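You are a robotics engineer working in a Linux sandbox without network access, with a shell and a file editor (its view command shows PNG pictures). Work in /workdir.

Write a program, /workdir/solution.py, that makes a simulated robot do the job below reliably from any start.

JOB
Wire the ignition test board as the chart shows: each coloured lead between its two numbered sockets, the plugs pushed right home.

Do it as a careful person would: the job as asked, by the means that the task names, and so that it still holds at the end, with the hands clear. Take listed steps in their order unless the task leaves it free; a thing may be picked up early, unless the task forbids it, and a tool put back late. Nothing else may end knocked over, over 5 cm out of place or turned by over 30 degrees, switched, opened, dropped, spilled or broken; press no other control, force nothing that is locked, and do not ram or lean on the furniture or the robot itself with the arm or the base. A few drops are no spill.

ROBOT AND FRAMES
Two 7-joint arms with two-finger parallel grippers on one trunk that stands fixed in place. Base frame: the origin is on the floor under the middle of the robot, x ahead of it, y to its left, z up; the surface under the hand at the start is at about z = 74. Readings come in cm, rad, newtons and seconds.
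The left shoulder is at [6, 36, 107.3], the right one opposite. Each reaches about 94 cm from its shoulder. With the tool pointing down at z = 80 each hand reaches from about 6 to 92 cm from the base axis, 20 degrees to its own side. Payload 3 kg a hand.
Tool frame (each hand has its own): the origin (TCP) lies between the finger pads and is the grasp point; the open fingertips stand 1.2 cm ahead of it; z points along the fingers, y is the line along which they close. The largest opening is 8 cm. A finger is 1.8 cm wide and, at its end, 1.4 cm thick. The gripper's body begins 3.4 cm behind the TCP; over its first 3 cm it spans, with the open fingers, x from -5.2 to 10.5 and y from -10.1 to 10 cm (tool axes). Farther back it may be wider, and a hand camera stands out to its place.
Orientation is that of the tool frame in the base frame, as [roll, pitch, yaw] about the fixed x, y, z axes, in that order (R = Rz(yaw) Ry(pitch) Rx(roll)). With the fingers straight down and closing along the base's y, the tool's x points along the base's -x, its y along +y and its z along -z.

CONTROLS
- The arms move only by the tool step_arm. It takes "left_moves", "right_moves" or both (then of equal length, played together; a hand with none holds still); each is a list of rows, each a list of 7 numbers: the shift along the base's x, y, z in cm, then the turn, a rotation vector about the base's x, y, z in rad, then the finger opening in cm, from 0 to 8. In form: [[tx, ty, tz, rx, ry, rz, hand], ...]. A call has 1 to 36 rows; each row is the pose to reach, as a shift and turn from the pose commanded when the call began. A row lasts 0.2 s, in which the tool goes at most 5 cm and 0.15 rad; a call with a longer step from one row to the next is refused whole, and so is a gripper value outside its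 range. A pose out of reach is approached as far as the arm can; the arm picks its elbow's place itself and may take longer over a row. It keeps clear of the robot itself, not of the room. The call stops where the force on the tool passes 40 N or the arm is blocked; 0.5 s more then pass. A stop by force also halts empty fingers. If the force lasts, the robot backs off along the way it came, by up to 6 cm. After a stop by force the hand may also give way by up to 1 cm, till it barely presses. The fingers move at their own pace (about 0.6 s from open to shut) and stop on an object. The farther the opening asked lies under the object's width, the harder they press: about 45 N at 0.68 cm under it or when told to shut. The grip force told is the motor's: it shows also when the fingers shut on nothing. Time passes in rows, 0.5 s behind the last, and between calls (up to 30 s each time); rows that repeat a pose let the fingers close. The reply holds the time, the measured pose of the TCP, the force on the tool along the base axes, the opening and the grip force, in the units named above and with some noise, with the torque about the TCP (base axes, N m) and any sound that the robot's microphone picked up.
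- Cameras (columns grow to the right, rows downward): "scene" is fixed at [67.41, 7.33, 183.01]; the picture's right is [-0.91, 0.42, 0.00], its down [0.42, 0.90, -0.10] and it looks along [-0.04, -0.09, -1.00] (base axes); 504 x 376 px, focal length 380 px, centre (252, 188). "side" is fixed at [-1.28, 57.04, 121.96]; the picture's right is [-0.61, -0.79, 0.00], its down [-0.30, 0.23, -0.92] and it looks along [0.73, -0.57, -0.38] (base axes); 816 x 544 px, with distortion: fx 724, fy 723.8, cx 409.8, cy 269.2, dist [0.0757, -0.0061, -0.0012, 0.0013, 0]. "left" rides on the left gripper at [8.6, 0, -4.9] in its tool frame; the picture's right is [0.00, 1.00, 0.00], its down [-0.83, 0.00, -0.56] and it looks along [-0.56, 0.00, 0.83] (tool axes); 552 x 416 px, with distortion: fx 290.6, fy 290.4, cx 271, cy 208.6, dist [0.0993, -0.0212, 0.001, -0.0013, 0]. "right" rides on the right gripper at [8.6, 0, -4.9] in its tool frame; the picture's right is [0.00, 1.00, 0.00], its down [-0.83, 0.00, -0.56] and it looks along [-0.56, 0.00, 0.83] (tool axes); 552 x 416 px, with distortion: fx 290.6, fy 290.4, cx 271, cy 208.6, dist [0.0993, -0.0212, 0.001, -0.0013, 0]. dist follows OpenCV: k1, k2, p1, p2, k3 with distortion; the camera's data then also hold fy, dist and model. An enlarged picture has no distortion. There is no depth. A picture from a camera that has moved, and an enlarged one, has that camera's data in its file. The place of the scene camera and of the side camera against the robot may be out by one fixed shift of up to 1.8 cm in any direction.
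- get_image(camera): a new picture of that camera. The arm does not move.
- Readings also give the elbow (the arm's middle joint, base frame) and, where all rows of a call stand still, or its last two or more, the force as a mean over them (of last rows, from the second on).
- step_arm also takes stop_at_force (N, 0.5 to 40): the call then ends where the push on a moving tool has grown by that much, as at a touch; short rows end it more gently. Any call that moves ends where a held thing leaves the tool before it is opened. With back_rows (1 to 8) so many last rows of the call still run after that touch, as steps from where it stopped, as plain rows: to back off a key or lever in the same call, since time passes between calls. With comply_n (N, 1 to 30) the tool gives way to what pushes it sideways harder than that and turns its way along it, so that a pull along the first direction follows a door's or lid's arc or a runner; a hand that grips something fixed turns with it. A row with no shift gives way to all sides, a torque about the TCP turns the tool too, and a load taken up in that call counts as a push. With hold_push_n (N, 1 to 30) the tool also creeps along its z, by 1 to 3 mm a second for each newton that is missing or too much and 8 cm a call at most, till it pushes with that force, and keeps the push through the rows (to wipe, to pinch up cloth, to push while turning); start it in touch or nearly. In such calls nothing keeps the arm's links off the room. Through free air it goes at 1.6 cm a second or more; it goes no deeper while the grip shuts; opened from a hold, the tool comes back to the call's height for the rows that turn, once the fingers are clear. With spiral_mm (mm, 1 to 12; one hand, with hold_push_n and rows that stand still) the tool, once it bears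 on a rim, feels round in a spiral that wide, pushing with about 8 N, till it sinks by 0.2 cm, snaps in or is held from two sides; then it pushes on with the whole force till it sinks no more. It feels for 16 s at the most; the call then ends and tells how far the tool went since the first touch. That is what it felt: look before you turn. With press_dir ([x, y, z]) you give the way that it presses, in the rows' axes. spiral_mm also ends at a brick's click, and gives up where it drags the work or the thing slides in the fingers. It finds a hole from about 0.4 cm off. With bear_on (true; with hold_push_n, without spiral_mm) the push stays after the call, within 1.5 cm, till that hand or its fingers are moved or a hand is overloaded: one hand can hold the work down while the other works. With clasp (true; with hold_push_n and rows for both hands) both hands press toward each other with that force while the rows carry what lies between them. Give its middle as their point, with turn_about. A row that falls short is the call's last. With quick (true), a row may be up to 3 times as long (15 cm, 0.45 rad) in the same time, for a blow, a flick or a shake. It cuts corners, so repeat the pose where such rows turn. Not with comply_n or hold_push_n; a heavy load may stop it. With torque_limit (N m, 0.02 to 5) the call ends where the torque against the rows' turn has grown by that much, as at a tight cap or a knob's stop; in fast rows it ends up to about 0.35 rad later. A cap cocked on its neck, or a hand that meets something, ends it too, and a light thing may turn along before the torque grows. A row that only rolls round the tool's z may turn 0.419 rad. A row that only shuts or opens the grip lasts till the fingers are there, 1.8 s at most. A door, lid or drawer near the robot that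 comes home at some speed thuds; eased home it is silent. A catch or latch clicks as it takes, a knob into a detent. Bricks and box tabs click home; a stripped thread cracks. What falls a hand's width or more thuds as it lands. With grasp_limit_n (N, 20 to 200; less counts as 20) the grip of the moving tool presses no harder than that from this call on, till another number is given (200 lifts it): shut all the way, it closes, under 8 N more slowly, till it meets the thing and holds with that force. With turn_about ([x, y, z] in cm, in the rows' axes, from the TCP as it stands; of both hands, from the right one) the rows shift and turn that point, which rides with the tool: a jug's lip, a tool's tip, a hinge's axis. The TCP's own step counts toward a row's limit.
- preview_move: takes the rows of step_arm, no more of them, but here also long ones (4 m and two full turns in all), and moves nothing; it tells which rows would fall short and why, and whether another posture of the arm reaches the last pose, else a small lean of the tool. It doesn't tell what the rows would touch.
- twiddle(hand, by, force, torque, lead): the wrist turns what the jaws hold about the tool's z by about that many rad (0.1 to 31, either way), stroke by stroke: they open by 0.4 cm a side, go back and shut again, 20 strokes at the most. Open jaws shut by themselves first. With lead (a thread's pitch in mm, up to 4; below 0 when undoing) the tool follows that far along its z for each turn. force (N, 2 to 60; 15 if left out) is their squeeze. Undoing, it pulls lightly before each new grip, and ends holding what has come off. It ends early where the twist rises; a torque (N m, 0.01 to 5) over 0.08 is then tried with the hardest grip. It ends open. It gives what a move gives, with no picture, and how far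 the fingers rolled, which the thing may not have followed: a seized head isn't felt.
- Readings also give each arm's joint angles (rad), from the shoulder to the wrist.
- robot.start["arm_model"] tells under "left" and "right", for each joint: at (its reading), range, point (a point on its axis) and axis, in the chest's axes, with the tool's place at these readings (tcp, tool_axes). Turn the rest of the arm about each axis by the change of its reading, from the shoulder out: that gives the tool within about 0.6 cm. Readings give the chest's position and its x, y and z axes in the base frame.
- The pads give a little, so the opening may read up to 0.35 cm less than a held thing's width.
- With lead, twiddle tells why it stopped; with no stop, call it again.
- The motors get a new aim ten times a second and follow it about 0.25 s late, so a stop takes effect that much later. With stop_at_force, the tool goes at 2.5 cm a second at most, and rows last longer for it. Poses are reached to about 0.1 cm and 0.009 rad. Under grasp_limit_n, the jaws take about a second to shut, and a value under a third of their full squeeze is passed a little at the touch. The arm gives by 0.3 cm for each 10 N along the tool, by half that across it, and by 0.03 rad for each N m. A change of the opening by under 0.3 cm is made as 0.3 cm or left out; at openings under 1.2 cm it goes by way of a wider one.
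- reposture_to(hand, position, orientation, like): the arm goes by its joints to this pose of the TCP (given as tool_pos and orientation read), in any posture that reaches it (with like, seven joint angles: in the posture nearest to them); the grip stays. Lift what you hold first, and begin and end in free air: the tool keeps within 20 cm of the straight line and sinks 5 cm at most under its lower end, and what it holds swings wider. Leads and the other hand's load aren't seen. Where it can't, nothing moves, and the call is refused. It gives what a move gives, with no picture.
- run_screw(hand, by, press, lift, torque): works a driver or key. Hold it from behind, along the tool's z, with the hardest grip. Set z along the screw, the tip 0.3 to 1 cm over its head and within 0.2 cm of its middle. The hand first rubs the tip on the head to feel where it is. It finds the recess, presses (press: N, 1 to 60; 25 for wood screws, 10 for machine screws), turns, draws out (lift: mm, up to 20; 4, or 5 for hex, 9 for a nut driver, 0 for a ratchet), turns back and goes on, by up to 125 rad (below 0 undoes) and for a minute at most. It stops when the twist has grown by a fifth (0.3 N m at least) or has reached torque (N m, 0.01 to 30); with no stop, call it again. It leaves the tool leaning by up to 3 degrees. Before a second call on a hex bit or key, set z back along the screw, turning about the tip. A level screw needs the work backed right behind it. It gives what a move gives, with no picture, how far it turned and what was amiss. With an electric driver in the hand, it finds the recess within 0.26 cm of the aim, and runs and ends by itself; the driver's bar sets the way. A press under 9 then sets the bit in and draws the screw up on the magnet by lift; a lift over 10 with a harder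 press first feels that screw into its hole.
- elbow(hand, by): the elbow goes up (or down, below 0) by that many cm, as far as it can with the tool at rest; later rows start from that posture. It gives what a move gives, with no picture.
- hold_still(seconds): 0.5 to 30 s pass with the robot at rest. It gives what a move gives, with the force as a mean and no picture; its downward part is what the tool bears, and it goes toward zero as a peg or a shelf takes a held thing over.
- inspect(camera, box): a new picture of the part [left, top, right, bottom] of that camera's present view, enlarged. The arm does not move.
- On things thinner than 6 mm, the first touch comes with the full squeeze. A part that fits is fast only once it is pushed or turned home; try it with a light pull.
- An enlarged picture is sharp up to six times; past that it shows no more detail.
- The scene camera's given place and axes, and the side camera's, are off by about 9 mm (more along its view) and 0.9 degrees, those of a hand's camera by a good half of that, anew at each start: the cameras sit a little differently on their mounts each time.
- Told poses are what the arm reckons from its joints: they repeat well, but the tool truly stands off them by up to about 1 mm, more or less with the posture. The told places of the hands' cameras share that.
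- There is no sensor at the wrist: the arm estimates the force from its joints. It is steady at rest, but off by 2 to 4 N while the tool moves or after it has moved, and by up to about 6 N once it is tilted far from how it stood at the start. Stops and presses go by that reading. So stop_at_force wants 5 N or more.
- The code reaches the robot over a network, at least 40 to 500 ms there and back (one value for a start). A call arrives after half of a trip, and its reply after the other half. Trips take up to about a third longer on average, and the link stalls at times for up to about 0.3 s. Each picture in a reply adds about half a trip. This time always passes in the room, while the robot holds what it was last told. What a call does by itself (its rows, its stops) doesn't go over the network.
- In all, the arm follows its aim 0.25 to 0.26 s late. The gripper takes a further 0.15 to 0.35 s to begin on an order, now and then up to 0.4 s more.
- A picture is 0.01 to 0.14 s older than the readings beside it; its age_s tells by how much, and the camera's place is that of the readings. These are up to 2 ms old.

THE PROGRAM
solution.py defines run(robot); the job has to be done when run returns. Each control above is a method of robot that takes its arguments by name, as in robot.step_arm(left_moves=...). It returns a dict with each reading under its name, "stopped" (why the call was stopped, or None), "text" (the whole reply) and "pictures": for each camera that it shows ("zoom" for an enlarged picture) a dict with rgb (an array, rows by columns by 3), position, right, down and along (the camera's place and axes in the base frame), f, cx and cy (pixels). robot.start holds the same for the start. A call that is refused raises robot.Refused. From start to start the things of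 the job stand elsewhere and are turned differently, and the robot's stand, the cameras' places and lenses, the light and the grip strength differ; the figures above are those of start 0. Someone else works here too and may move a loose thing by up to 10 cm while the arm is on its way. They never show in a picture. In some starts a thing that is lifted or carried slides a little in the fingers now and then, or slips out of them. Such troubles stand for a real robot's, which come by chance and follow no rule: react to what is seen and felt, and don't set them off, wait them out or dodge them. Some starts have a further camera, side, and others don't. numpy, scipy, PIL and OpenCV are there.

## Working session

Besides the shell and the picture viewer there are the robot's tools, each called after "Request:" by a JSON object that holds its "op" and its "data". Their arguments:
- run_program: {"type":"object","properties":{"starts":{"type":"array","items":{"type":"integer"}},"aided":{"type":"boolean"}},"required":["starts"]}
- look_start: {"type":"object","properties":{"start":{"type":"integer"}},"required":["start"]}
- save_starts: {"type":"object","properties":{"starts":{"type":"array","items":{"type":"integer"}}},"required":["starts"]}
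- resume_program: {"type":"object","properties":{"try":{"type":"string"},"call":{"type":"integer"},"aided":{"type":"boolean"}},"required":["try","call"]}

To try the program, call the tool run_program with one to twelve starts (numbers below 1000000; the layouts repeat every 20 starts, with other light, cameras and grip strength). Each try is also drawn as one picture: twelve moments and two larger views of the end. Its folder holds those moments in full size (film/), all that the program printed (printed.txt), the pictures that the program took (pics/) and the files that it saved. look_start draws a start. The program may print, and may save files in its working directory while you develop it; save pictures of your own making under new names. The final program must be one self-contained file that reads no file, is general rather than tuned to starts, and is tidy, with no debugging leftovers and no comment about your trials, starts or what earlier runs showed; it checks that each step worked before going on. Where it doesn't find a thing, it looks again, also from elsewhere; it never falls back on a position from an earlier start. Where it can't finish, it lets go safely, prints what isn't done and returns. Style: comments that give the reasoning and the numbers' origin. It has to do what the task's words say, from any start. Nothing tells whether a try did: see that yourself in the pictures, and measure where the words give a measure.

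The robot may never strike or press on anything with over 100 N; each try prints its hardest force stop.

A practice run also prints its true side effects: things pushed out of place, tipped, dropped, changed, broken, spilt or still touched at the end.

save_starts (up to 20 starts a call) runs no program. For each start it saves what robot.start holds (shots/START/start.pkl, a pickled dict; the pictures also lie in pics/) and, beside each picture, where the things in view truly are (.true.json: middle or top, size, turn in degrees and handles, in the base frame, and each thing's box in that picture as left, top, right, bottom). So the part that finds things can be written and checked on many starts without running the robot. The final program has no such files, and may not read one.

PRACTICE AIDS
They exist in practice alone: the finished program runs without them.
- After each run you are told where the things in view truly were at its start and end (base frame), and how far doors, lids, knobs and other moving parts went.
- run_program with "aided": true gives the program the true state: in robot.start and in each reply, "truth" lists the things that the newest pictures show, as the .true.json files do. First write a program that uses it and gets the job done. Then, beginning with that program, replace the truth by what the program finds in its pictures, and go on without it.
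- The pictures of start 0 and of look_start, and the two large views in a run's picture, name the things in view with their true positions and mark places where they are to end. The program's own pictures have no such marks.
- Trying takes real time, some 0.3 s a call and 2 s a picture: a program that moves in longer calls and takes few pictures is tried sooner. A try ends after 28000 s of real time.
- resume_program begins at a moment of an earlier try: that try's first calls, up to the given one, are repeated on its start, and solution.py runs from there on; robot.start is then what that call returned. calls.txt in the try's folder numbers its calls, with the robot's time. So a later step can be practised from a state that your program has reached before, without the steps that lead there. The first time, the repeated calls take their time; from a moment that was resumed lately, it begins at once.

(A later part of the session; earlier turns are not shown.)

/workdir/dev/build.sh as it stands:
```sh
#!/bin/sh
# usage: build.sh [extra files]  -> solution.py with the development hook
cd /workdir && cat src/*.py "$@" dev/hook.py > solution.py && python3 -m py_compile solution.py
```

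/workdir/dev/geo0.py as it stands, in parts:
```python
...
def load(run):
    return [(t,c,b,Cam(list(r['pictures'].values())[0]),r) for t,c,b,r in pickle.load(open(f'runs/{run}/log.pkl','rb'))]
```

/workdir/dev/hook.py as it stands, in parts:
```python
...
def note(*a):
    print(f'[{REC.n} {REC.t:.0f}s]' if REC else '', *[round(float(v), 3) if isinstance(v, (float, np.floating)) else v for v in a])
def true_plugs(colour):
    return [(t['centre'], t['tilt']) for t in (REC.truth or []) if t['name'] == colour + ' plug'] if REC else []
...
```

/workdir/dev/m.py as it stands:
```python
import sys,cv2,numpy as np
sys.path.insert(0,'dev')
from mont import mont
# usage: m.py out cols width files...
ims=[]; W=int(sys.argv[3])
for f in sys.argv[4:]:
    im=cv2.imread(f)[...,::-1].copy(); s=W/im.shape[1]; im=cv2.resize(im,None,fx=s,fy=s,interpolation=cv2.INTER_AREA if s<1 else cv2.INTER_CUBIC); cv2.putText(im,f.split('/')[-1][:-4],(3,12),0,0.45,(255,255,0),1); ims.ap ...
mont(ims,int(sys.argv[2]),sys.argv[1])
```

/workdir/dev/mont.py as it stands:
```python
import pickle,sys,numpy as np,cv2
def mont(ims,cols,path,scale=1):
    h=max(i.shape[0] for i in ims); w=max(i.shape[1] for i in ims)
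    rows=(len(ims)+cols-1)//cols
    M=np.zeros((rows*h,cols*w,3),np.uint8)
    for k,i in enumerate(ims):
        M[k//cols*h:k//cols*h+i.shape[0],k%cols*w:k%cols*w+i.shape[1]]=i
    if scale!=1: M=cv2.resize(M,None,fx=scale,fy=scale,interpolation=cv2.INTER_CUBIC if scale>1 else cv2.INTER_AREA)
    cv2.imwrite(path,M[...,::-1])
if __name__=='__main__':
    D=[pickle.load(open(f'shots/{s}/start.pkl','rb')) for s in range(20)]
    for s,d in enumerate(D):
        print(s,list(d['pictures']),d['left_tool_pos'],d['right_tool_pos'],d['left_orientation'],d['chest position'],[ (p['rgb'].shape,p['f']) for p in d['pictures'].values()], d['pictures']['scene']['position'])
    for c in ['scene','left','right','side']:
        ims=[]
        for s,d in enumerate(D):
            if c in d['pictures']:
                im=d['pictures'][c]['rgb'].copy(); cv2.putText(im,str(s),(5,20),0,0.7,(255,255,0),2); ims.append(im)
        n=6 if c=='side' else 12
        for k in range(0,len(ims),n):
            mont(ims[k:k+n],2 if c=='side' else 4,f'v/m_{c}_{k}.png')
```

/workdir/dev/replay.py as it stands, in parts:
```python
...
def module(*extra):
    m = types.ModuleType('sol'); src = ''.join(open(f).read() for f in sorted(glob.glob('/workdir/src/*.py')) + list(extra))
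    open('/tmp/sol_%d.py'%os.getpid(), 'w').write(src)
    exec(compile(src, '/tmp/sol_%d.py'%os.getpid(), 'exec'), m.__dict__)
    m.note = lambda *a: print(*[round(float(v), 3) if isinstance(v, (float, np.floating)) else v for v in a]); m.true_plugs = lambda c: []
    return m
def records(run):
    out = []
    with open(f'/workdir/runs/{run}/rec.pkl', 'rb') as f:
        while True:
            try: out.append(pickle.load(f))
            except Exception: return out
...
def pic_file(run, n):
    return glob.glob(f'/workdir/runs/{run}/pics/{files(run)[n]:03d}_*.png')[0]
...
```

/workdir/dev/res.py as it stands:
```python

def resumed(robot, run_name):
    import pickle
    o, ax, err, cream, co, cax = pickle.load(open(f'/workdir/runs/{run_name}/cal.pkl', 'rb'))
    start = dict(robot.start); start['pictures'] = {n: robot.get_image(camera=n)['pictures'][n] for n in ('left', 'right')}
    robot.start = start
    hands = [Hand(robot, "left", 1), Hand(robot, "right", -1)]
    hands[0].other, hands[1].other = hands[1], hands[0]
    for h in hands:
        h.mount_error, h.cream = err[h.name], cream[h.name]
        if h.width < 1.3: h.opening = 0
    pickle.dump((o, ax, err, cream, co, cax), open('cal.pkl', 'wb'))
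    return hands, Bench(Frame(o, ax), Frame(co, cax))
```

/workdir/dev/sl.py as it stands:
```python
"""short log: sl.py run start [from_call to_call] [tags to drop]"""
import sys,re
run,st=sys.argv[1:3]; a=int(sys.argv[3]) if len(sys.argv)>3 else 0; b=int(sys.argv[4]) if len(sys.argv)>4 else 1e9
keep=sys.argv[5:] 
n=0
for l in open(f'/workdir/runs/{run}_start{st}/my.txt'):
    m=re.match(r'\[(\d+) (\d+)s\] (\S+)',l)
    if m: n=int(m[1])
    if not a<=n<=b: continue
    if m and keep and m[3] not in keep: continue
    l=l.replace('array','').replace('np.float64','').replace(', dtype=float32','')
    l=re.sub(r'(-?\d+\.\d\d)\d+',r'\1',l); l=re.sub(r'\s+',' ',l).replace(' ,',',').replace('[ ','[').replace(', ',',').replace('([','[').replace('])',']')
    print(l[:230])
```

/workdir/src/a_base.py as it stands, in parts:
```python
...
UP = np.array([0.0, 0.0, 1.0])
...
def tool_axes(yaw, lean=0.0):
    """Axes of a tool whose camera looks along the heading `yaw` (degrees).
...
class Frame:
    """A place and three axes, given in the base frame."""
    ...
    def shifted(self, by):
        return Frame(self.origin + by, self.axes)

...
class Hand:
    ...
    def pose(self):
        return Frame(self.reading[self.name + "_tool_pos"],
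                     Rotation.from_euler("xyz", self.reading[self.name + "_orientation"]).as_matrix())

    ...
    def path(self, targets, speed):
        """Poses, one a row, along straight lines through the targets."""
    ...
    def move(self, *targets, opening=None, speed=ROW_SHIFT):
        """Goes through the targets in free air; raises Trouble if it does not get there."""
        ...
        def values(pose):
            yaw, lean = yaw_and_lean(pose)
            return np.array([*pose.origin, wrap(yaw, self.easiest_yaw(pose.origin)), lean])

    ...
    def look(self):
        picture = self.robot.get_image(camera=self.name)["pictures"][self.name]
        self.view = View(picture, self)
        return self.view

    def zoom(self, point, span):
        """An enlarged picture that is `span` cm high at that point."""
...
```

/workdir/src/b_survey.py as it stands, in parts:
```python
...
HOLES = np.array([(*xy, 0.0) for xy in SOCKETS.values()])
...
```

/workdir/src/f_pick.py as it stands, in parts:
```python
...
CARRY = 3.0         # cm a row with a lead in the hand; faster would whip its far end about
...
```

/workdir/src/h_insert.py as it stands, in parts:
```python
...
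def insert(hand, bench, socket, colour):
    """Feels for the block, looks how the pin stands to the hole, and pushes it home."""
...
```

View /workdir/v/a.png

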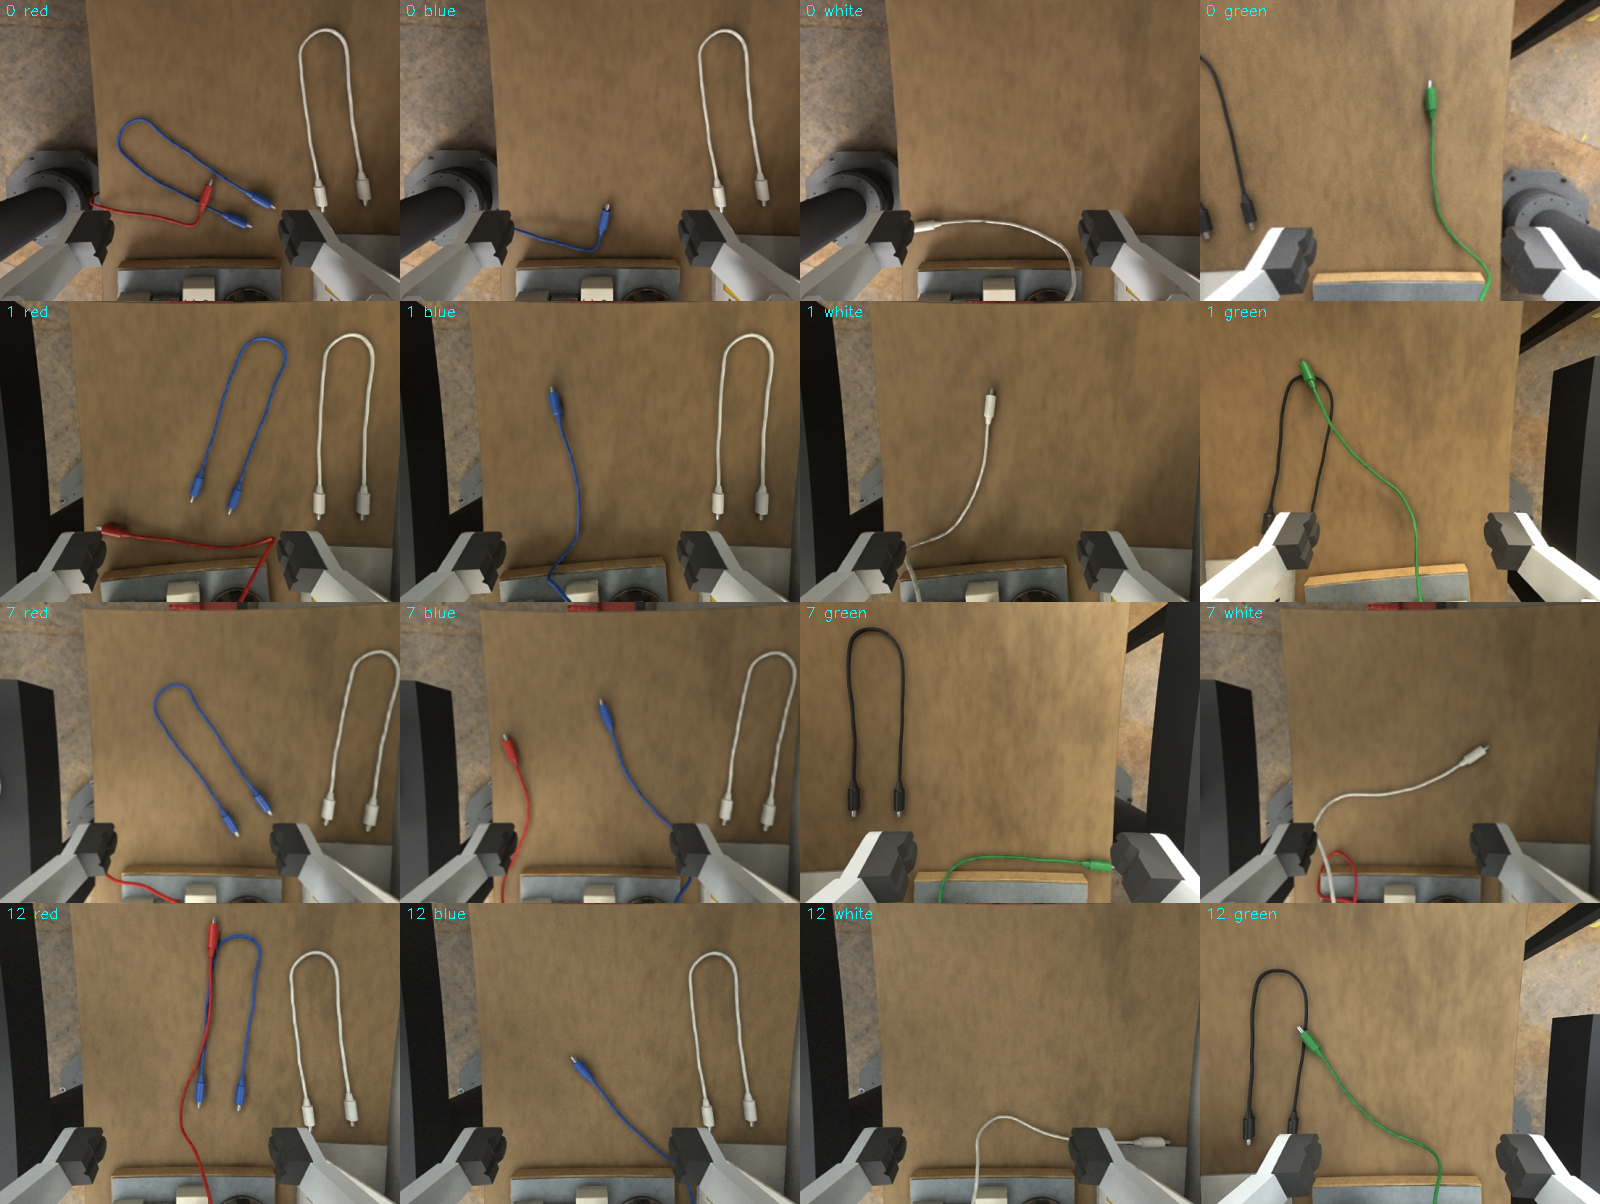

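```bash
cd /workdir; cat > dev/rc.py <<'E'
"""rc.py run_start from to : calls in short"""
import sys; sys.path.insert(0,'dev')
from replay import *
from scipy.spatial.transform import Rotation as Rot
name=sys.argv[1]; R=records(name); col=sys.argv[4] if len(sys.argv)>4 else None
for n,call,kw,r in R[int(sys.argv[2]):int(sys.argv[3])+1]:
    h='left' if 'left_moves' in kw else 'right' if 'right_moves' in kw else kw.get('hand')
    if h:
        M=Rot.from_euler('xyz',r[h+'_orientation']).as_matrix(); yaw=np.degrees(np.arctan2(M[1,1],M[0,1]))-90; lean=np.degrees(np.arctan2(M[:2,2]@[np.cos(np.radians(yaw)),np.sin(np.radians(yaw))],-M[2,2]))
        rows=kw.get(h+'_moves',[]); extra=r['text'].split('\n')[0][:110] if (r['stopped'] or 'reach' in r['text']) else ''
        print(n,f"{r['t']:.0f}",h[0],call[:5],len(rows),np.round(r[h+'_tool_pos'],1),f'{(yaw+180)%360-180:.0f}/{lean:.0f}','w',r[h+'_width'],'F',np.round(r[h+'_contact_force']).astype(int),{k:v for k,v in kw.items() if 'moves' not in k} or '',extra)
    else:
        T=[(t['centre'],t['tilt']) for t in r.get('truth') or [] if col and t['name']==col+' plug']
        print(n,call,kw.get('camera'),os.path.basename(pic_file(name,n)) if r.get('pictures') else '',T)
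E
python3 dev/rc.py 013_start0 48 82 red
```

```text
48 get_image left 061_left.png [([52.7, 21.2, 74.6], 90), ([57.8, 20.2, 74.6], 90)]
49 95 l step_ 1 [57.9 20.2 78.9] -104/-0 w 2.26 F [ 0  1 -1]  
50 96 l step_ 1 [57.9 20.3 76.9] -104/0 w 2.26 F [ 1 -2 -1]  
51 97 l step_ 4 [57.8 20.2 75.3] -104/0 w 2.26 F [-1  0 -2] {'stop_at_force': 14} 
52 98 l step_ 2 [57.9 20.3 75.3] -104/0 w 1.05 F [-1  0 -2]  
53 100 l step_ 5 [57.9 20.3 85.3] -104/0 w 1.05 F [-1  0 -3]  
54 104 l step_ 18 [ 57.7  29.2 117. ] -90/0 w 1.05 F [-1 -2 -2]  
55 107 l step_ 10 [ 57.8  26.2 105. ] -90/0 w 1.05 F [ 0  0 -2]  
56 109 l step_ 5 [64.2 22.6 96.7] -90/-0 w 1.05 F [ 0  0 -3]  
57 112 r step_ 14 [64.3 16.6 96.1] 146/91 w 3.57 F [0 1 2]  
58 inspect right 074_zoom.png [([49.0, 32.7, 64.1], 7), ([64.2, 22.5, 96.0], 90)]
59 114 r step_ 4 [64.3 19.8 95.9] 141/90 w 3.57 F [1 0 1]  
60 116 r step_ 2 [64.3 19.8 96. ] 157/91 w 0.39 F [1 1 3]  
61 117 l step_ 2 [64.2 22.6 96.7] -90/-0 w 3.04 F [-1  1 -1]  
62 121 l step_ 16 [ 64.3  26.2 101. ] 77/-44 w 5.05 F [ 0  0 -4]  
63 122 l step_ 3 [ 64.3  26.2 101. ] 90/-45 w 5.05 F [ 1 -2 -3]  
64 124 l step_ 6 [64.2 23.2 96.1] 90/-78 w 5.05 F [-1  0 -4]  
65 126 l step_ 2 [64.2 23.2 96.1] 90/-78 w 1.09 F [-1  0 -4]  
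66 127 r step_ 2 [64.2 19.8 95.9] 141/90 w 3.59 F [1 2 1]  
67 131 r step_ 15 [ 46.  -38.7 104.1] -21/-89 w 3.59 F [0 3 3]  
68 136 l step_ 20 [63.8 10.8 82.1] 40/12 w 1.05 F [ 0  2 -2]  
69 138 l step_ 12 [63.9 10.8 80.8] 40/12 w 1.05 F [ 0 -1 -2] {'stop_at_force': 6} t: 138.0
70 inspect left 090_zoom.png [([49.3, 18.5, 56.5], 2), ([64.1, 10.9, 80.1], 0)]
71 140 l step_ 1 [63.9 10.8 81.2] 40/12 w 1.05 F [-1 -2 -3]  
72 142 l step_ 2 [63.4 11.3 81.2] 40/12 w 1.05 F [-1 -2 -3]  
73 142 l step_ 1 [63.4 11.3 81.2] 40/12 w 1.05 F [-1 -2 -3]  
74 143 l step_ 1 [63.4 11.2 81.1] 40/12 w 1.05 F [-2 -1 -3]  
75 146 l step_ 14 [63.3 11.3 79.9] 40/12 w 1.05 F [-5  2  4] {'stop_at_force': 25} t: 146.0
76 inspect left 097_zoom.png [([49.8, 18.0, 55.3], 2), ([63.5, 11.4, 79.2], 0)]
77 148 l step_ 2 [63.3 11.3 79.9] 40/12 w 1.85 F [-1  0  0]  
78 150 l step_ 6 [63.4 11.3 95.8] 40/12 w 1.85 F [ 0  2 -3]  
79 155 l step_ 19 [62.5 27.2 93.1] -90/-28 w 8.01 F [-1  1 -3]  
80 get_image left 102_left.png [([48.8, 20.0, 50.3], 4), ([63.8, 23.4, 74.8], 83)]
81 156 l step_ 3 [67.5 20.1 92. ] -90/-28 w 8.01 F [-2  0 -2]  
82 get_image left 104_left.png [([49.0, 21.8, 50.2], 1), ([63.8, 23.4, 74.8], 83)]
```

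```bash
cd /workdir; cat > dev/out.py <<'E'
"""when do seated plugs come out (truth)"""
import sys; sys.path.insert(0,'dev')
from replay import *
m=module()
for d in sorted(glob.glob(f'runs/{sys.argv[1]}_start*'),key=lambda s:int(s.split('start')[1])):
    name=d[5:]; o,ax,*_=pickle.load(open(d+'/cal.pkl','rb')); R=records(name); H=m.HOLES@ax.T+o
    L=open(d+'/my.txt').read().split('\n'); unp=[int(l[1:].split()[0]) for l in L if '] unplug' in l]
    seated={}; ev=[]; ns=0
    for n,call,kw,r in R:
        T=r.get('truth') if r.get('pictures') else None
        if not T: continue
        for col in ('red','blue','white','yellow','green'):
            P=[np.array(t['centre']) for t in T if t['name']==col+' plug']
            if len(P)<2: continue
            now={int(np.linalg.norm(H-p,axis=1).argmin())+1 for p in P if np.linalg.norm(H+(0,0,1.2)-p,axis=1).min()<.45}
            was,nl=seated.get(col,(set(),0)); ns+=len(now-was)
            for s in was-now:
                if not any(nl<u<n for u in unp): ev.append(f'{col}{s}@{nl}-{n}')
            seated[col]=(now,n)
    print(name[9:],ns,' '.join(ev[:9]))
E
python3 dev/out.py 013
```

```text
0 17 red1@76-80 blue2@143-147 blue9@779-787 blue2@825-831
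1 16 
3 11 
4 16 white6@276-283 yellow5@902-906 yellow5@1502-1506 yellow5@1578-1582
5 11 
6 10 
7 17 red8@897-901 red1@1272-1283
9 19 red1@781-788
11 23 
12 12 yellow7@564-568
13 11 yellow7@562-567
15 19 blue9@181-185
```

```bash
cd /workdir; python3 dev/rc.py 013_start15 178 187 blue; echo; python3 dev/rc.py 013_start4 274 284 white;  echo; python3 dev/rc.py 013_start9 779 789 red; echo;  python3 dev/rc.py 013_start12 556 569 yellow; echo;  python3 dev/rc.py 013_start13 556 569 yellow
```

```text
178 400 l step_ 1 [ 36.3 -14.3  81.4] 130/12 w 1.09 F [ 1  1 -1]  
179 401 l step_ 2 [ 35.6 -14.9  81.4] 130/12 w 1.09 F [1 0 0]  
180 404 l step_ 14 [ 35.7 -15.   80. ] 130/12 w 1.09 F [ 1  0 -1] {'stop_at_force': 25} t: 403.9
181 inspect left 218_zoom.png [([43.2, -1.8, 79.2], 2), ([35.5, -14.8, 79.2], 2)]
182 406 l step_ 2 [ 35.5 -15.   80. ] 130/12 w 1.9 F [1 0 1]  
183 408 l step_ 6 [ 35.6 -14.9  96. ] 130/12 w 1.9 F [0 0 0]  
184 413 l step_ 22 [42.5 17.3 93. ] -90/-28 w 8.01 F [ 0 -1  1]  
185 get_image left 223_left.png [([43.2, -1.8, 79.2], 3), ([40.6, -16.9, 78.4], 90)]
186 415 l step_ 3 [47.6 10.3 91.9] -90/-28 w 8.01 F [-1  0 -1]  
187 get_image left 225_left.png [([43.2, -1.8, 79.2], 3), ([40.6, -16.9, 78.4], 90)]

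274 558 l step_ 2 [51.2  5.  80.3] -20/12 w 1.11 F [ 0  1 -1]  
275 561 l step_ 10 [51.2  4.9 80.3] -20/13 w 1.11 F [-3  3  3] {'stop_at_force': 33} t: 560.7
276 inspect left 319_zoom.png [([51.2, 4.9, 79.5], 2), ([75.7, 19.6, 74.6], 90)]
277 564 l step_ 2 [51.2  5.  80.3] -20/13 w 1.7 F [-1  1 -1]  
278 565 l step_ 2 [51.3  5.1 80.3] -20/12 w 1.7 F [ 0  1 -1]  
279 566 l step_ 2 [51.3  5.  80.3] -20/12 w 1.11 F [ 1  0 -1]  
280 568 l step_ 3 [51.2  5.  81.4] -20/12 w 1.11 F [ 0  2 -2]  
281 570 l step_ 2 [51.4  5.7 82.1] -20/12 w 1.11 F [-1 -1 -1]  
282 572 l step_ 13 [51.5  5.7 80.9] -20/12 w 1.11 F [-1  1  0] {'stop_at_force': 6} t: 571.9
283 inspect left 327_zoom.png [([51.3, 5.7, 80.1], 2), ([75.7, 19.7, 74.6], 90)]
284 575 l step_ 1 [51.4  5.7 81.3] -20/12 w 1.11 F [ 0 -1 -1]  

779 1447 l step_ 1 [53.  12.8 81.2] 50/12 w 1.1 F [ 0 -2  0]  
780 1450 l step_ 14 [53.  12.8 79.8] 50/12 w 1.13 F [ 0 -2  1] {'stop_at_force': 25} t: 1449.8
781 inspect left 842_zoom.png [([45.5, -0.2, 79.2], 1), ([53.0, 12.8, 79.2], 1)]
782 1451 l step_ 2 [53.  12.8 79.9] 50/12 w 1.91 F [ 0 -2  2]  
783 1453 l step_ 6 [53.  12.9 95.8] 50/12 w 1.91 F [ 1 -1  0]  
784 1456 r step_ 12 [ 42.  -40.1 102. ] 0/0 w 3.61 F [-1  0 -1]  
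785 1458 l step_ 8 [ 42.  40. 102.] -0/-0 w 1.91 F [ 1 -1  1]  
786 1461 l step_ 12 [ 46.   30.4 104. ] 35/-89 w 1.91 F [-2 -2  1]  
787 1465 r step_ 15 [ 52.7 -35.4  93. ] 90/-28 w 7.96 F [-2 -1  0]  
788 get_image right 849_right.png [([45.5, -0.2, 79.2], 1), ([39.6, 18.7, 65.2], 39)]
789 1466 r step_ 3 [ 57.6 -28.6  92. ] 90/-28 w 7.96 F [ 0 -2 -4]  

556 1098 r step_ 31 [32.7  0.8 82.1] 50/12 w 1.08 F [ 0 -2  0]  
557 1100 r step_ 12 [32.7  0.7 80.8] 50/12 w 1.08 F [0 0 2] {'stop_at_force': 6} t: 1100.4
558 inspect right 613_zoom.png [([40.3, -23.0, 79.2], 2), ([32.8, 0.9, 80.1], 1)]
559 1103 r step_ 1 [32.7  0.8 81.2] 50/12 w 1.08 F [-1 -1 -3]  
560 1104 r step_ 2 [32.   1.1 81.3] 50/12 w 1.08 F [ 2 -4 -2]  
561 1105 r step_ 1 [31.9  1.2 81.2] 50/12 w 1.08 F [ 1 -2 -2]  
562 1106 r step_ 1 [32.   1.1 81.2] 50/12 w 1.08 F [ 0 -2 -2]  
563 1108 r step_ 14 [32.   1.1 79.9] 50/12 w 1.08 F [ 2 -1  0] {'stop_at_force': 25} t: 1108.3
564 inspect right 619_zoom.png [([40.3, -23.0, 79.2], 2), ([32.0, 1.2, 79.2], 1)]
565 1110 r step_ 2 [32.   1.1 79.9] 50/12 w 1.88 F [ 1 -1 -1]  
566 1112 r step_ 6 [32.   1.1 95.9] 50/12 w 1.88 F [-1  1 -5]  
567 1115 r step_ 11 [ 39.2 -41.7  92.9] 90/-28 w 8.0 F [ 1  2 -2]  
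568 get_image right 623_right.png [([40.2, -22.9, 79.2], 3), ([36.8, -16.6, 77.6], 44)]
569 1116 r step_ 3 [ 44.2 -34.8  91.9] 90/-28 w 8.0 F [ 0 -1 -2]  

556 inspect right 612_zoom.png [([44.3, -19.6, 79.2], 0), ([36.6, 4.0, 80.1], 1)]
557 1081 r step_ 1 [36.6  4.  81.2] 50/12 w 1.12 F [ 0  0 -2]  
558 1082 r step_ 2 [35.8  4.6 81.1] 50/12 w 1.12 F [1 0 1]  
559 1083 r step_ 1 [35.9  4.5 81.1] 50/12 w 1.12 F [0 0 0]  
560 1084 r step_ 1 [35.7  4.6 81.1] 50/12 w 1.12 F [1 0 0]  
561 1086 r step_ 14 [35.8  4.5 79.8] 50/12 w 1.12 F [0 1 1] {'stop_at_force': 25} t: 1086.2
562 inspect right 618_zoom.png [([44.3, -19.6, 79.2], 0), ([35.8, 4.5, 79.2], 1)]
563 1088 r step_ 2 [35.8  4.5 79.8] 50/12 w 1.92 F [0 1 2]  
564 1090 r step_ 6 [35.7  4.5 95.8] 50/12 w 1.92 F [ 0  0 -2]  
565 1093 r step_ 11 [ 43.2 -38.4  93. ] 90/-28 w 7.96 F [0 0 1]  
566 1094 r elbow 0 [ 43.2 -38.5  93. ] 90/-28 w 7.96 F [-1 -1  1] {'hand': 'right', 'by': 25} t: 1094.3
567 get_image right 623_right.png [([44.3, -19.6, 79.2], 2), ([41.9, -16.6, 76.5], 90)]
568 1096 r step_ 3 [ 48.1 -31.5  92. ] 90/-28 w 7.96 F [ 0 -2  1]  
569 get_image right 625_right.png [([44.3, -19.6, 79.2], 2), ([41.9, -16.6, 76.5], 90)]
```

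```bash
cd /workdir; cat > dev/x4.py <<'E'

def run(robot):
    hands, bench = resumed(robot, '013_start0')
    hand, helper = hands
    hand.opening = 1.9
    hole = bench.hole(1)
    helper.move(Frame(hole + (-4, -16, 9), tool_axes(80, 35)), opening=8)
    for dz in (0, 2, 2, 3, 4, 5):
        if dz: hand.move(hand.pose.shifted(dz * UP), speed=CARRY)
        helper.zoom(hand.pose.origin, 16); note('up', hand.pose.origin, hand.force, true_plugs('red'))
    hand.look()
E
sh dev/build.sh dev/res.py dev/x4.py; head -c 1500 runs/013_start0/calls.txt; sed -n 75,82p runs/013_start0/calls.txt | cut -c1-150
```

```text
1 2.0 s step_arm
2 3.8 s step_arm
3 6.4 s step_arm
4 6.5 s get_image
5 10.8 s step_arm
6 10.9 s get_image
7 12.8 s step_arm
8 12.9 s get_image
9 15.5 s step_arm
10 15.6 s get_image
11 19.5 s step_arm
12 19.6 s get_image
13 21.7 s step_arm
14 21.9 s get_image
15 25.4 s step_arm
16 28.2 s step_arm
17 28.3 s get_image
18 30.2 s step_arm
19 30.4 s get_image
20 32.8 s step_arm
21 33.0 s get_image
22 36.9 s step_arm
23 37.0 s get_image
24 39.1 s step_arm
25 39.2 s get_image
26 42.9 s step_arm
27 52.5 s step_arm
28 52.6 s get_image
29 53.8 s inspect
30 54.0 s inspect
31 57.3 s step_arm
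32 60.9 s step_arm
33 61.0 s get_image
34 62.3 s step_arm
35 62.5 s get_image
36 66.0 s step_arm
37 71.7 s step_arm
38 71.8 s get_image
39 73.8 s step_arm
40 74.0 s get_image
41 77.5 s step_arm
42 83.0 s step_arm
43 86.6 s step_arm
44 86.7 s get_image
45 88.8 s step_arm
46 88.9 s get_image
47 92.9 s step_arm
48 93.1 s get_image
49 94.6 s step_arm
50 95.6 s step_arm
51 97.0 s step_arm
52 98.4 s step_arm
53 100.1 s step_arm
54 104.3 s step_arm
55 107.1 s step_arm
56 108.7 s step_arm
57 112.1 s step_arm
58 112.3 s inspect
59 114.5 s step_arm
60 116.0 s step_arm
61 117.2 s step_arm
62 121.0 s step_arm
63 122.2 s step_arm
64 124.2 s step_arm
65 125.7 s step_arm
66 127.1 s step_arm
67 130.7 s step_arm
68 135.6 s step_arm
69 138.0 s step_arm
70 138.1 s inspect
71 140.5 s step_arm
72 141.5 s step_arm
73 142.3 s step_arm
74 143.2 s step_arm
75 146.0 s step_arm
76 146.1 s inspect
77 148.5 s step_arm
78 150.3 s 75 146.0 s step_arm
76 146.1 s inspect
77 148.5 s step_arm
78 150.3 s step_arm
79 154.8 s step_arm
80 154.9 s get_image
81 156.3 s step_arm
82 156.5 s get_image
```

Request:
{"op": "resume_program", "data": {"try": "013_start0", "call": 77, "aided": true}}

```text
start 0: the program ran to its end; ended at 160 s after 15 calls; force stops 0; side effects: tb red b is still touched; tb red lead is still touched; picture: runs/014_start0/film.png
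truly, at the start (base frame, cm): red lead middle [58.0, 31.9, 74.3]; red plug middle [52.7, 21.2, 74.6], turned 167.0 degrees; red plug middle [57.8, 20.2, 74.6], turned 167.0 degrees; blue lead middle [64.4, 32.2, 74.3]; blue plug middle [66.7, 20.6, 74.6], turned 24.0 degrees; blue plug middle [71.5, 22.7, 74.6], turned 25.0 degrees; white lead middle [78.9, 35.1, 74.3]; white plug middle [78.5, 23.2, 74.6], turned -170.0 degrees; white plug middle [83.6, 24.2, 74.6], turned 11.0 degrees; yellow lead middle [61.5, -42.6, 74.3]; yellow plug middle [55.6, -32.3, 74.6], turned -163.0 degrees; yellow plug middle [60.6, -30.8, 74.6], turned 17.0 degrees; green lead middle [69.4, -43.7, 74.3]; green plug middle [68.2, -32.0, 74.6], turned 173.0 degrees; green plug middle [73.4, -32.6, 74.6], turned -7.0 degrees; black lead middle [85.7, -42.6, 74.3]
truly, at the end (base frame, cm): red lead middle [54.7, 15.2, 83.5]; red plug middle [48.1, 15.2, 64.1], turned -160.0 degrees; red plug middle [63.9, 10.6, 93.6], turned -134.0 degrees; blue lead middle [59.5, 27.1, 74.3]; blue plug middle [67.4, 19.2, 74.6], turned -119.0 degrees; blue plug middle [70.9, 22.6, 74.6], turned 60.0 degrees; white lead middle [78.9, 35.1, 74.3]; white plug middle [78.5, 23.2, 74.6], turned -170.0 degrees; white plug middle [83.6, 24.2, 74.6], turned 11.0 degrees; yellow lead middle [61.5, -42.6, 74.3]; yellow plug middle [55.6, -32.3, 74.6], turned -163.0 degrees; yellow plug middle [60.6, -30.8, 74.6], turned 17.0 degrees; green lead middle [69.4, -43.7, 74.3]; green plug middle [68.2, -32.0, 74.6], turned 173.0 degrees; green plug middle [73.4, -32.6, 74.6], turned -7.0 degrees; black lead middle [85.7, -42.6, 74.3]
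```

```bash
cd /workdir; cat runs/014_start0/my.txt; ls runs/014_start0/pics/*.png | tail -8; python3 dev/m.py v/a.png 3 520 $(ls runs/014_start0/pics/*zoom.png | tail -6)
```

```text
[4 152s] up [63.33 11.27 79.87] [-1.2  0.2 -4.3] [([49.8, 18.0, 55.3], 2), ([63.5, 11.4, 79.2], 0)]
[6 153s] up [63.38 11.28 81.72] [-1.2 -2.2 -2.6] [([49.7, 18.0, 55.3], 2), ([63.5, 11.4, 79.2], 0)]
[8 154s] up [63.34 11.28 83.37] [ -0.9  -2.6 -14.4] [([49.6, 18.0, 56.2], 3), ([63.5, 11.6, 79.3], 5)]
[10 156s] up [63.4  11.24 86.72] [-3.3  0.3 -3.2] [([49.3, 17.1, 57.3], 3), ([63.9, 10.7, 84.6], 28)]
[12 157s] up [63.37 11.22 90.73] [-0.3 -0.4 -4.3] [([48.7, 16.5, 60.0], 4), ([63.8, 10.7, 88.6], 28)]
[14 159s] up [63.42 11.21 95.81] [ 0.4 -2.3 -2.4] [([48.1, 15.2, 64.1], 1), ([63.9, 10.6, 93.6], 28)]
cpu 0.2
runs/014_start0/pics/101_right.png
runs/014_start0/pics/103_zoom.png
runs/014_start0/pics/105_zoom.png
runs/014_start0/pics/108_zoom.png
runs/014_start0/pics/110_zoom.png
runs/014_start0/pics/112_zoom.png
runs/014_start0/pics/114_zoom.png
runs/014_start0/pics/115_left.png
```

View /workdir/v/a.png

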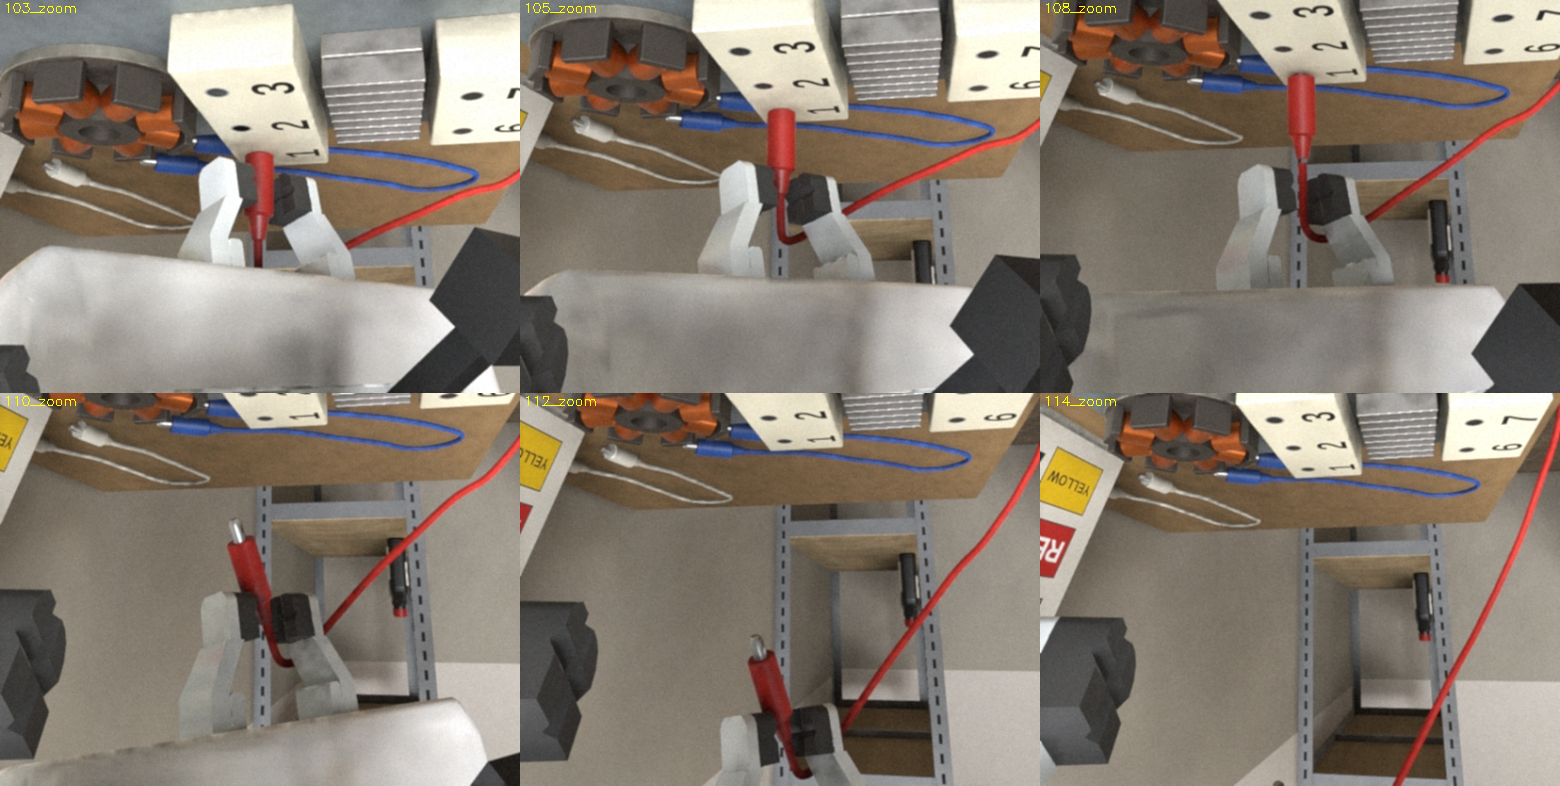

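```bash
cd /workdir; cat > dev/far2.py <<'E'
import sys; sys.path.insert(0,'dev')
from replay import *
run=sys.argv[1]
import re
for d in sorted(glob.glob(f'runs/{run}_start*'),key=lambda s:int(s.split('start')[1])):
    name=d[5:]; o,ax,*_=pickle.load(open(d+'/cal.pkl','rb')); R=records(name); L=open(d+'/my.txt').read().split('\n')
    out={}; done=set(); state=None; land=None
    def B(n,col):
        P=[t for t in R[n][3].get('truth') or [] if t['name']==col+' plug']
        if len(P)<2: return '?'
        c=np.array(min(P,key=lambda t:t['centre'][2])['centre'])-o; return f"({c[0]:.0f},{abs(c[1]):.0f}{',v' if c[2]<-5 else ''})"
    for l in L:
        m=re.match(r'\[(\d+) \d+s\] (\S+) (.*)',l)
        if not m: continue
        n=int(m[1])
        if m[2]=='plugs': col=m[3].split()[0]
        if m[2]=='plugs' and state==col: state=None; out[col]+=B(n,col)
        if col in done or col=='black': continue
        if m[2]=='landing': out[col]=f"{col[0]}:{float(m[3].split()[0]):.0f}"
        if m[2]=='meet': out[col]+=B(n,col)
        if m[2]=='push' and m[3].startswith('True'): done.add(col); state=col; out[col]+=B(n,col)
    print(name[9:].rjust(3),' '.join(out.values()))
E
python3 dev/far2.py 013 2>&1 | sed 's/NameError.*//' ; sed -i 's/out={}; done/col=None; out={}; done/' dev/far2.py; python3 dev/far2.py 013
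```

```text
Traceback (most recent call last):
  File "/workdir/dev/far2.py", line 18, in <module>
    if col in done or col=='black': continue
       ^^^

  0 r:2(-6,37,v)(-6,23,v)(-6,27,v) b:7(-8,34,v)(-6,19,v)(-7,23,v) w:7(-8,36,v)(-6,18,v)(-3,24) y:6(16,47)(17,41)(17,41) g:7(2,55)(3,41)(3,41)
  1 r:4(3,32)(-4,24)(-4,24) b:4(1,41)(2,41)(2,41) w:7(7,40)(6,40)(6,40) y:1(3,55)(9,45)(9,45) g:7(4,55)(13,47)(19,43)
  3 r:4(5,50)(11,39)(11,39) b:5(4,42)(4,41)(4,41) w:7(-3,47)(-4,42)(-4,42) y:1(-0,35)(-0,33)(-0,33) g:7(-6,38)(-7,18,v)(-5,18)
  4 r:6(-1,48)(-7,22,v)(-7,22,v) b:6(3,54,v)(13,47)(13,47) w:7(24,31)(24,29)(24,29) y:1(-9,34,v)(-10,24,v)(-10,22,v) g:7(11,31)
  5 r:3(9,50)(11,37)(11,37) b:3(7,49)(4,36)(4,36) w:7(7,43)(7,41)(7,41) y:3(-5,45)(0,37)(0,37) g:7(-2,25)(-2,24)(-2,24)
  6 r:3(-1,51)(4,41)(4,41) b:3(-7,49)(3,37)(3,37) w:7(-3,34)(-3,33)(-3,33) y:4(1,56)(5,42)(5,42) g:7(1,45)(1,43)(2,43)
  7 r:1(-9,31,v)(-7,22,v)(-7,22,v) b:7(7,52)(8,40)(8,40) w:5(4,41)(17,34)(17,34) y:7(-1,27)(1,26)(1,25) g:7(-5,21)(-5,20)(-5,20)
  9 r:7(-8,35,v)(-6,23,v)(11,22) b:7(5,39)(18,37)(18,37) w:7(16,53,v)(8,41)(8,41) y:5 g:7
 11 r:3(-4,51)(1,42)(1,42) b:7(11,47)(11,39)(11,39) w:7(31,38)(22,30)(22,30) y:7(13,55)(12,41)(12,41) g:7(-7,38)(-7,18,v)(2,24)
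 12 r:4(4,55,v)(9,49)(9,49) b:4(-6,50)(6,33)(6,33) w:7(8,38)(27,23)(27,23) y:7(19,51)(17,41)(17,41) g:7(23,46)(18,36)(18,36)
 13 r:5(-1,48)(2,43)(2,43) b:5(13,51,v)(14,46)(14,46) w:7(-1,40)(-1,38)(-1,38) y:2(4,45)(5,41)(5,41) g:7(11,46)(10,38)(10,38)
 15 r:7(16,55,v)(17,48)(17,48) b:7(9,40)(12,39)(12,39) w:7(5,46)(4,43)(4,43) y:7(5,54)(8,39)(8,39) g:7(24,43)(19,34)(19,34)
```

```bash
cd /workdir; cat > dev/emp.py <<'E'
"""empty-socket reports against the truth; board drift"""
import sys,re; sys.path.insert(0,'dev')
from replay import *
m=module(); S={'red':(1,8),'blue':(2,9),'white':(3,6),'yellow':(5,7),'green':(10,12)}
for d in sorted(glob.glob(f'runs/{sys.argv[1]}_start*'),key=lambda s:int(s.split('start')[1])):
    name=d[5:]; o,ax,*_=pickle.load(open(d+'/cal.pkl','rb')); R=records(name); H=m.HOLES@ax.T+o; out=[]
    for l in open(d+'/my.txt'):
        mm=re.match(r'\[(\d+) \d+s\] empty (.*)',l)
        if mm:
            n=int(mm[1]); rep=eval(mm[2]); k=[r[0] for r in R[:n+1] if r[3].get('pictures')][-1]; T=R[k][3]['truth']
            P=np.array([t['centre'] for t in T if t['name'].endswith('plug')])
            full={s+1 for s in range(12) if len(P) and np.linalg.norm(P-H[s]-(0,0,1.2),axis=1).min()<.6}
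            if rep&full: out.append(f'FP{rep&full}@{n}')
    drift=[]; last=0
    for n,call,kw,r in R:
        T=r.get('truth') if r.get('pictures') else None
        if not T: continue
        dd=[np.linalg.norm((H-t['centre'])[:,:2],axis=1)[np.array(S[t['name'].split()[0]])-1].min() for t in T if t['name'].endswith('plug') and abs(t['centre'][2]-79.2)<.15 and t['tilt']<8]
        if dd and abs(np.median(dd)-last)>.4: last=np.median(dd); drift.append(f'{last:.1f}@{n}')
    print(name[9:],out,'drift',drift[:8])
print({t['name'] for t in R[0][3]['truth']})
E
python3 dev/emp.py 013; python3 dev/sl.py 013 13 640 760 plugs cord picked unplug TROUBLE push | cut -c1-170| head -40
```

```text
0 ['FP{2}@688', 'FP{1}@834'] drift []
1 ['FP{9}@765', 'FP{8}@1066'] drift []
3 [] drift []
4 [] drift ['9.1@516', '8.6@546', '9.1@549']
5 [] drift []
6 [] drift []
7 ['FP{1, 3}@1244'] drift ['11.9@1370']
9 ['FP{1}@706'] drift []
[641 1241s] cord [63.99 -51.43 75.55 ] ((-19.99),(19.99)) 0.03 [-0.1 0.6 2.3] 
black lead: the fingers missed the black cord 
[641 1241s] TROUBLE [64.06 -51.49 75.62] 0.03 
[647 1251s] plugs black [([60.23,-35.43,89.25,0.,0. ],[0.89,0.82]),([65.06,-32.8,110.25,-1.5,0. ],[0.86,0.8 ])] [0.83,0.85,0.83,0.66,0.85,0.6,0.55,0.48] [] 
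[651 1262s] cord [62.81 -49.90 75.31 ] ((-19.99),(0.0)) 0.23 [-0.8 -0.2 0.8] 
[659 1281s] plugs black [([51.01,-28.11,75.75,9.,0. ],[0.89,0.82])] [0.59,0.86,0.59,0.86,0.5,0.44,0.59,0.44] [] 
[663 1289s] cord [52.41 -48.10 75.31 ] ((59.99),(0.0)) 0.23 [0. 0.8 -0.3] 
[671 1309s] plugs black [([49.08,-31.83,83.25,1.5,0. ],[0.9,0.81]),([43.16,-31.57,81.,1.5,0.03],[0.78,0.72])] [0.75,0.85,0.75,0.86,0.58,0.57,0.57,0.69] [] 
[677 1318s] picked -0.00 1.04 [49.14 -32.01 75.41] [1.5 0.3 0.9] 
[702 1368s] push True [-0.01 0.02 -0.94 ] 0.92 0.67 [0.8 0. 2.4] 1.09 [] 
[709 1380s] plugs black [([36.71,-35.88,232.5,1.5,0. ],[0.9,0.89])] [0.89,0.89,0.9,0.43,0.53,0.48,0.45] [] 
[716 1395s] picked 0.12 1.07 [36.81 -35.7 75.3 ] [0.6 0.3 0.7] 
black lead: there is no room at socket 4 with the plug held like this 
[730 1424s] TROUBLE [45.12 -29.25 96.1 ] 1.09 
[738 1439s] plugs black [([43.99,-41.18,235.5,1.5,0. ],[0.84,0.79])] [0.81,0.81,0.6,0.51] [] 
[745 1453s] picked 0.07 1.07 [44.04 -41.06 75.36] [-1.3 -0.4 1. ] 
black lead: there is no room at socket 4 with the plug held like this 
[759 1483s] TROUBLE [45.22 -29.26 96.02] 1.09 Traceback (most recent call last):
  File "/workdir/dev/emp.py", line 18, in <module>
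    dd=[np.linalg.norm((H-t['centre'])[:,:2],axis=1)[np.array(S[t['name'].split()[0]])-1].min() for t in T if t['name'].endswith('plug') and abs(t['centre'][2]-79.2)<.15 and t['tilt']<8]
                                                              ~^^^^^^^^^^^^^^^^^^^^^^
KeyError: 'black'
```

```bash
cd /workdir; sed -i "s/'green':(10,12)}/'green':(10,12),'black':(4,11)}/" dev/emp.py; python3 dev/emp.py 013 | tail -5; python3 - <<'E'
import sys; sys.path.insert(0,'dev')
from replay import *
for st in (13,4,7,12,1,15):
    R=records(f'013_start{st}')
    print(st,[(n,r['stopped'][r['stopped'].find('at '):][:8]) for n,c,kw,r in R if r.get('stopped') and 'limit' in r['stopped'] and 'stop_at_force' not in kw][:14])
E
python3 dev/rc.py 013_start4 488 493 yellow;  python3 dev/rc.py 013_start4 508 517 yellow
```

```text
11 ['FP{9}@714', 'FP{8}@1059'] drift []
12 [] drift ['2.1@793']
13 [] drift ['7.4@805', '6.9@933']
15 ['FP{8}@1469'] drift []
{'green plug', 'yellow plug', 'white plug', 'black lead', 'red plug', 'white lead', 'red lead', 'green lead', 'yellow lead', 'blue plug', 'blue lead'}
13 [(803, 'at 103 N'), (812, 'at 44 N '), (824, 'at 40 N '), (991, 'at 43 N '), (1101, 'at 57 N '), (1119, 'at 40 N '), (1130, 'at 50 N '), (1142, 'at 55 N '), (1153, 'at 44 N '), (1165, 'at 45 N '), (1175, 'at 48 N '), (1186, 'at 47 N '), (1197, 'at 40 N ')]
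4 [(492, 'at 43 N '), (524, 'at 49 N '), (535, 'at 55 N '), (599, 'at 40 N '), (619, 'at 40 N '), (1643, 'at 40 N '), (1654, 'at 41 N '), (1673, 'at 40 N '), (1708, 'at 40 N '), (1717, 'at 40 N '), (1726, 'at 40 N '), (1733, 'at 40 N '), (1742, 'at 40 N ')]
7 [(1366, 'at 52 N '), (1367, 'at 40 N '), (1409, 'at 49 N '), (1447, 'at 40 N ')]
12 [(790, 'at 40 N '), (791, 'at 44 N '), (1108, 'at 40 N ')]
1 []
15 []
488 1001 r step_ 17 [ 61.  -22.1  85.2] -0/12 w 3.59 F [-1  0  1]  
489 1002 r step_ 1 [ 61.  -22.2  82.6] 0/12 w 2.19 F [-1  1  0]  
490 1004 r step_ 5 [ 61.  -22.1  80.1] 0/12 w 2.19 F [0 0 0] {'stop_at_force': 14} 
491 1010 r step_ 2 [ 61.  -22.1  80.1] 0/12 w 1.19 F [ 0 -1  0]  
492 1012 r step_ 5 [ 61.1 -22.1  82.3] 0/12 w 0.32 F [-4  2  4]  t: 1012.1
493 1014 r step_ 7 [ 61.1 -22.1  98.1] 0/12 w 0.3 F [-2  0  0]  
508 1041 r step_ 5 [ 61.1 -22.   81.6] 0/13 w 2.24 F [1 1 1] {'stop_at_force': 14} t: 1041.2
509 1043 r step_ 2 [ 61.  -21.4  81.6] 1/12 w 0.38 F [ 3 14  1]  
510 1044 r step_ 4 [ 60.5 -22.9  91.4] -1/10 w 0.38 F [ -2   4 -27]  
511 1048 r step_ 12 [ 59.4 -43.5  81.9] 45/1 w 0.51 F [-1  1  0]  
512 1050 r step_ 9 [ 59.2 -43.5  79.1] 45/0 w 0.51 F [0 1 1] {'stop_at_force': 10} t: 1050.1
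513 1052 r step_ 2 [ 59.2 -43.5  79.1] 45/0 w 3.0 F [-1  1  0]  
514 1053 r step_ 5 [ 59.  -43.5  93.6] 45/-0 w 3.0 F [-2  0  0]  
515 1056 r step_ 8 [ 59.1 -41.5  93.1] 90/-28 w 7.99 F [-1 -1  1]  
516 get_image right 571_right.png [([42.5, -43.8, 60.9], 5), ([55.6, -42.3, 90.4], 26)]
517 1058 r step_ 3 [ 64.  -34.5  92.1] 90/-28 w 7.99 F [-2  0  0]  
```

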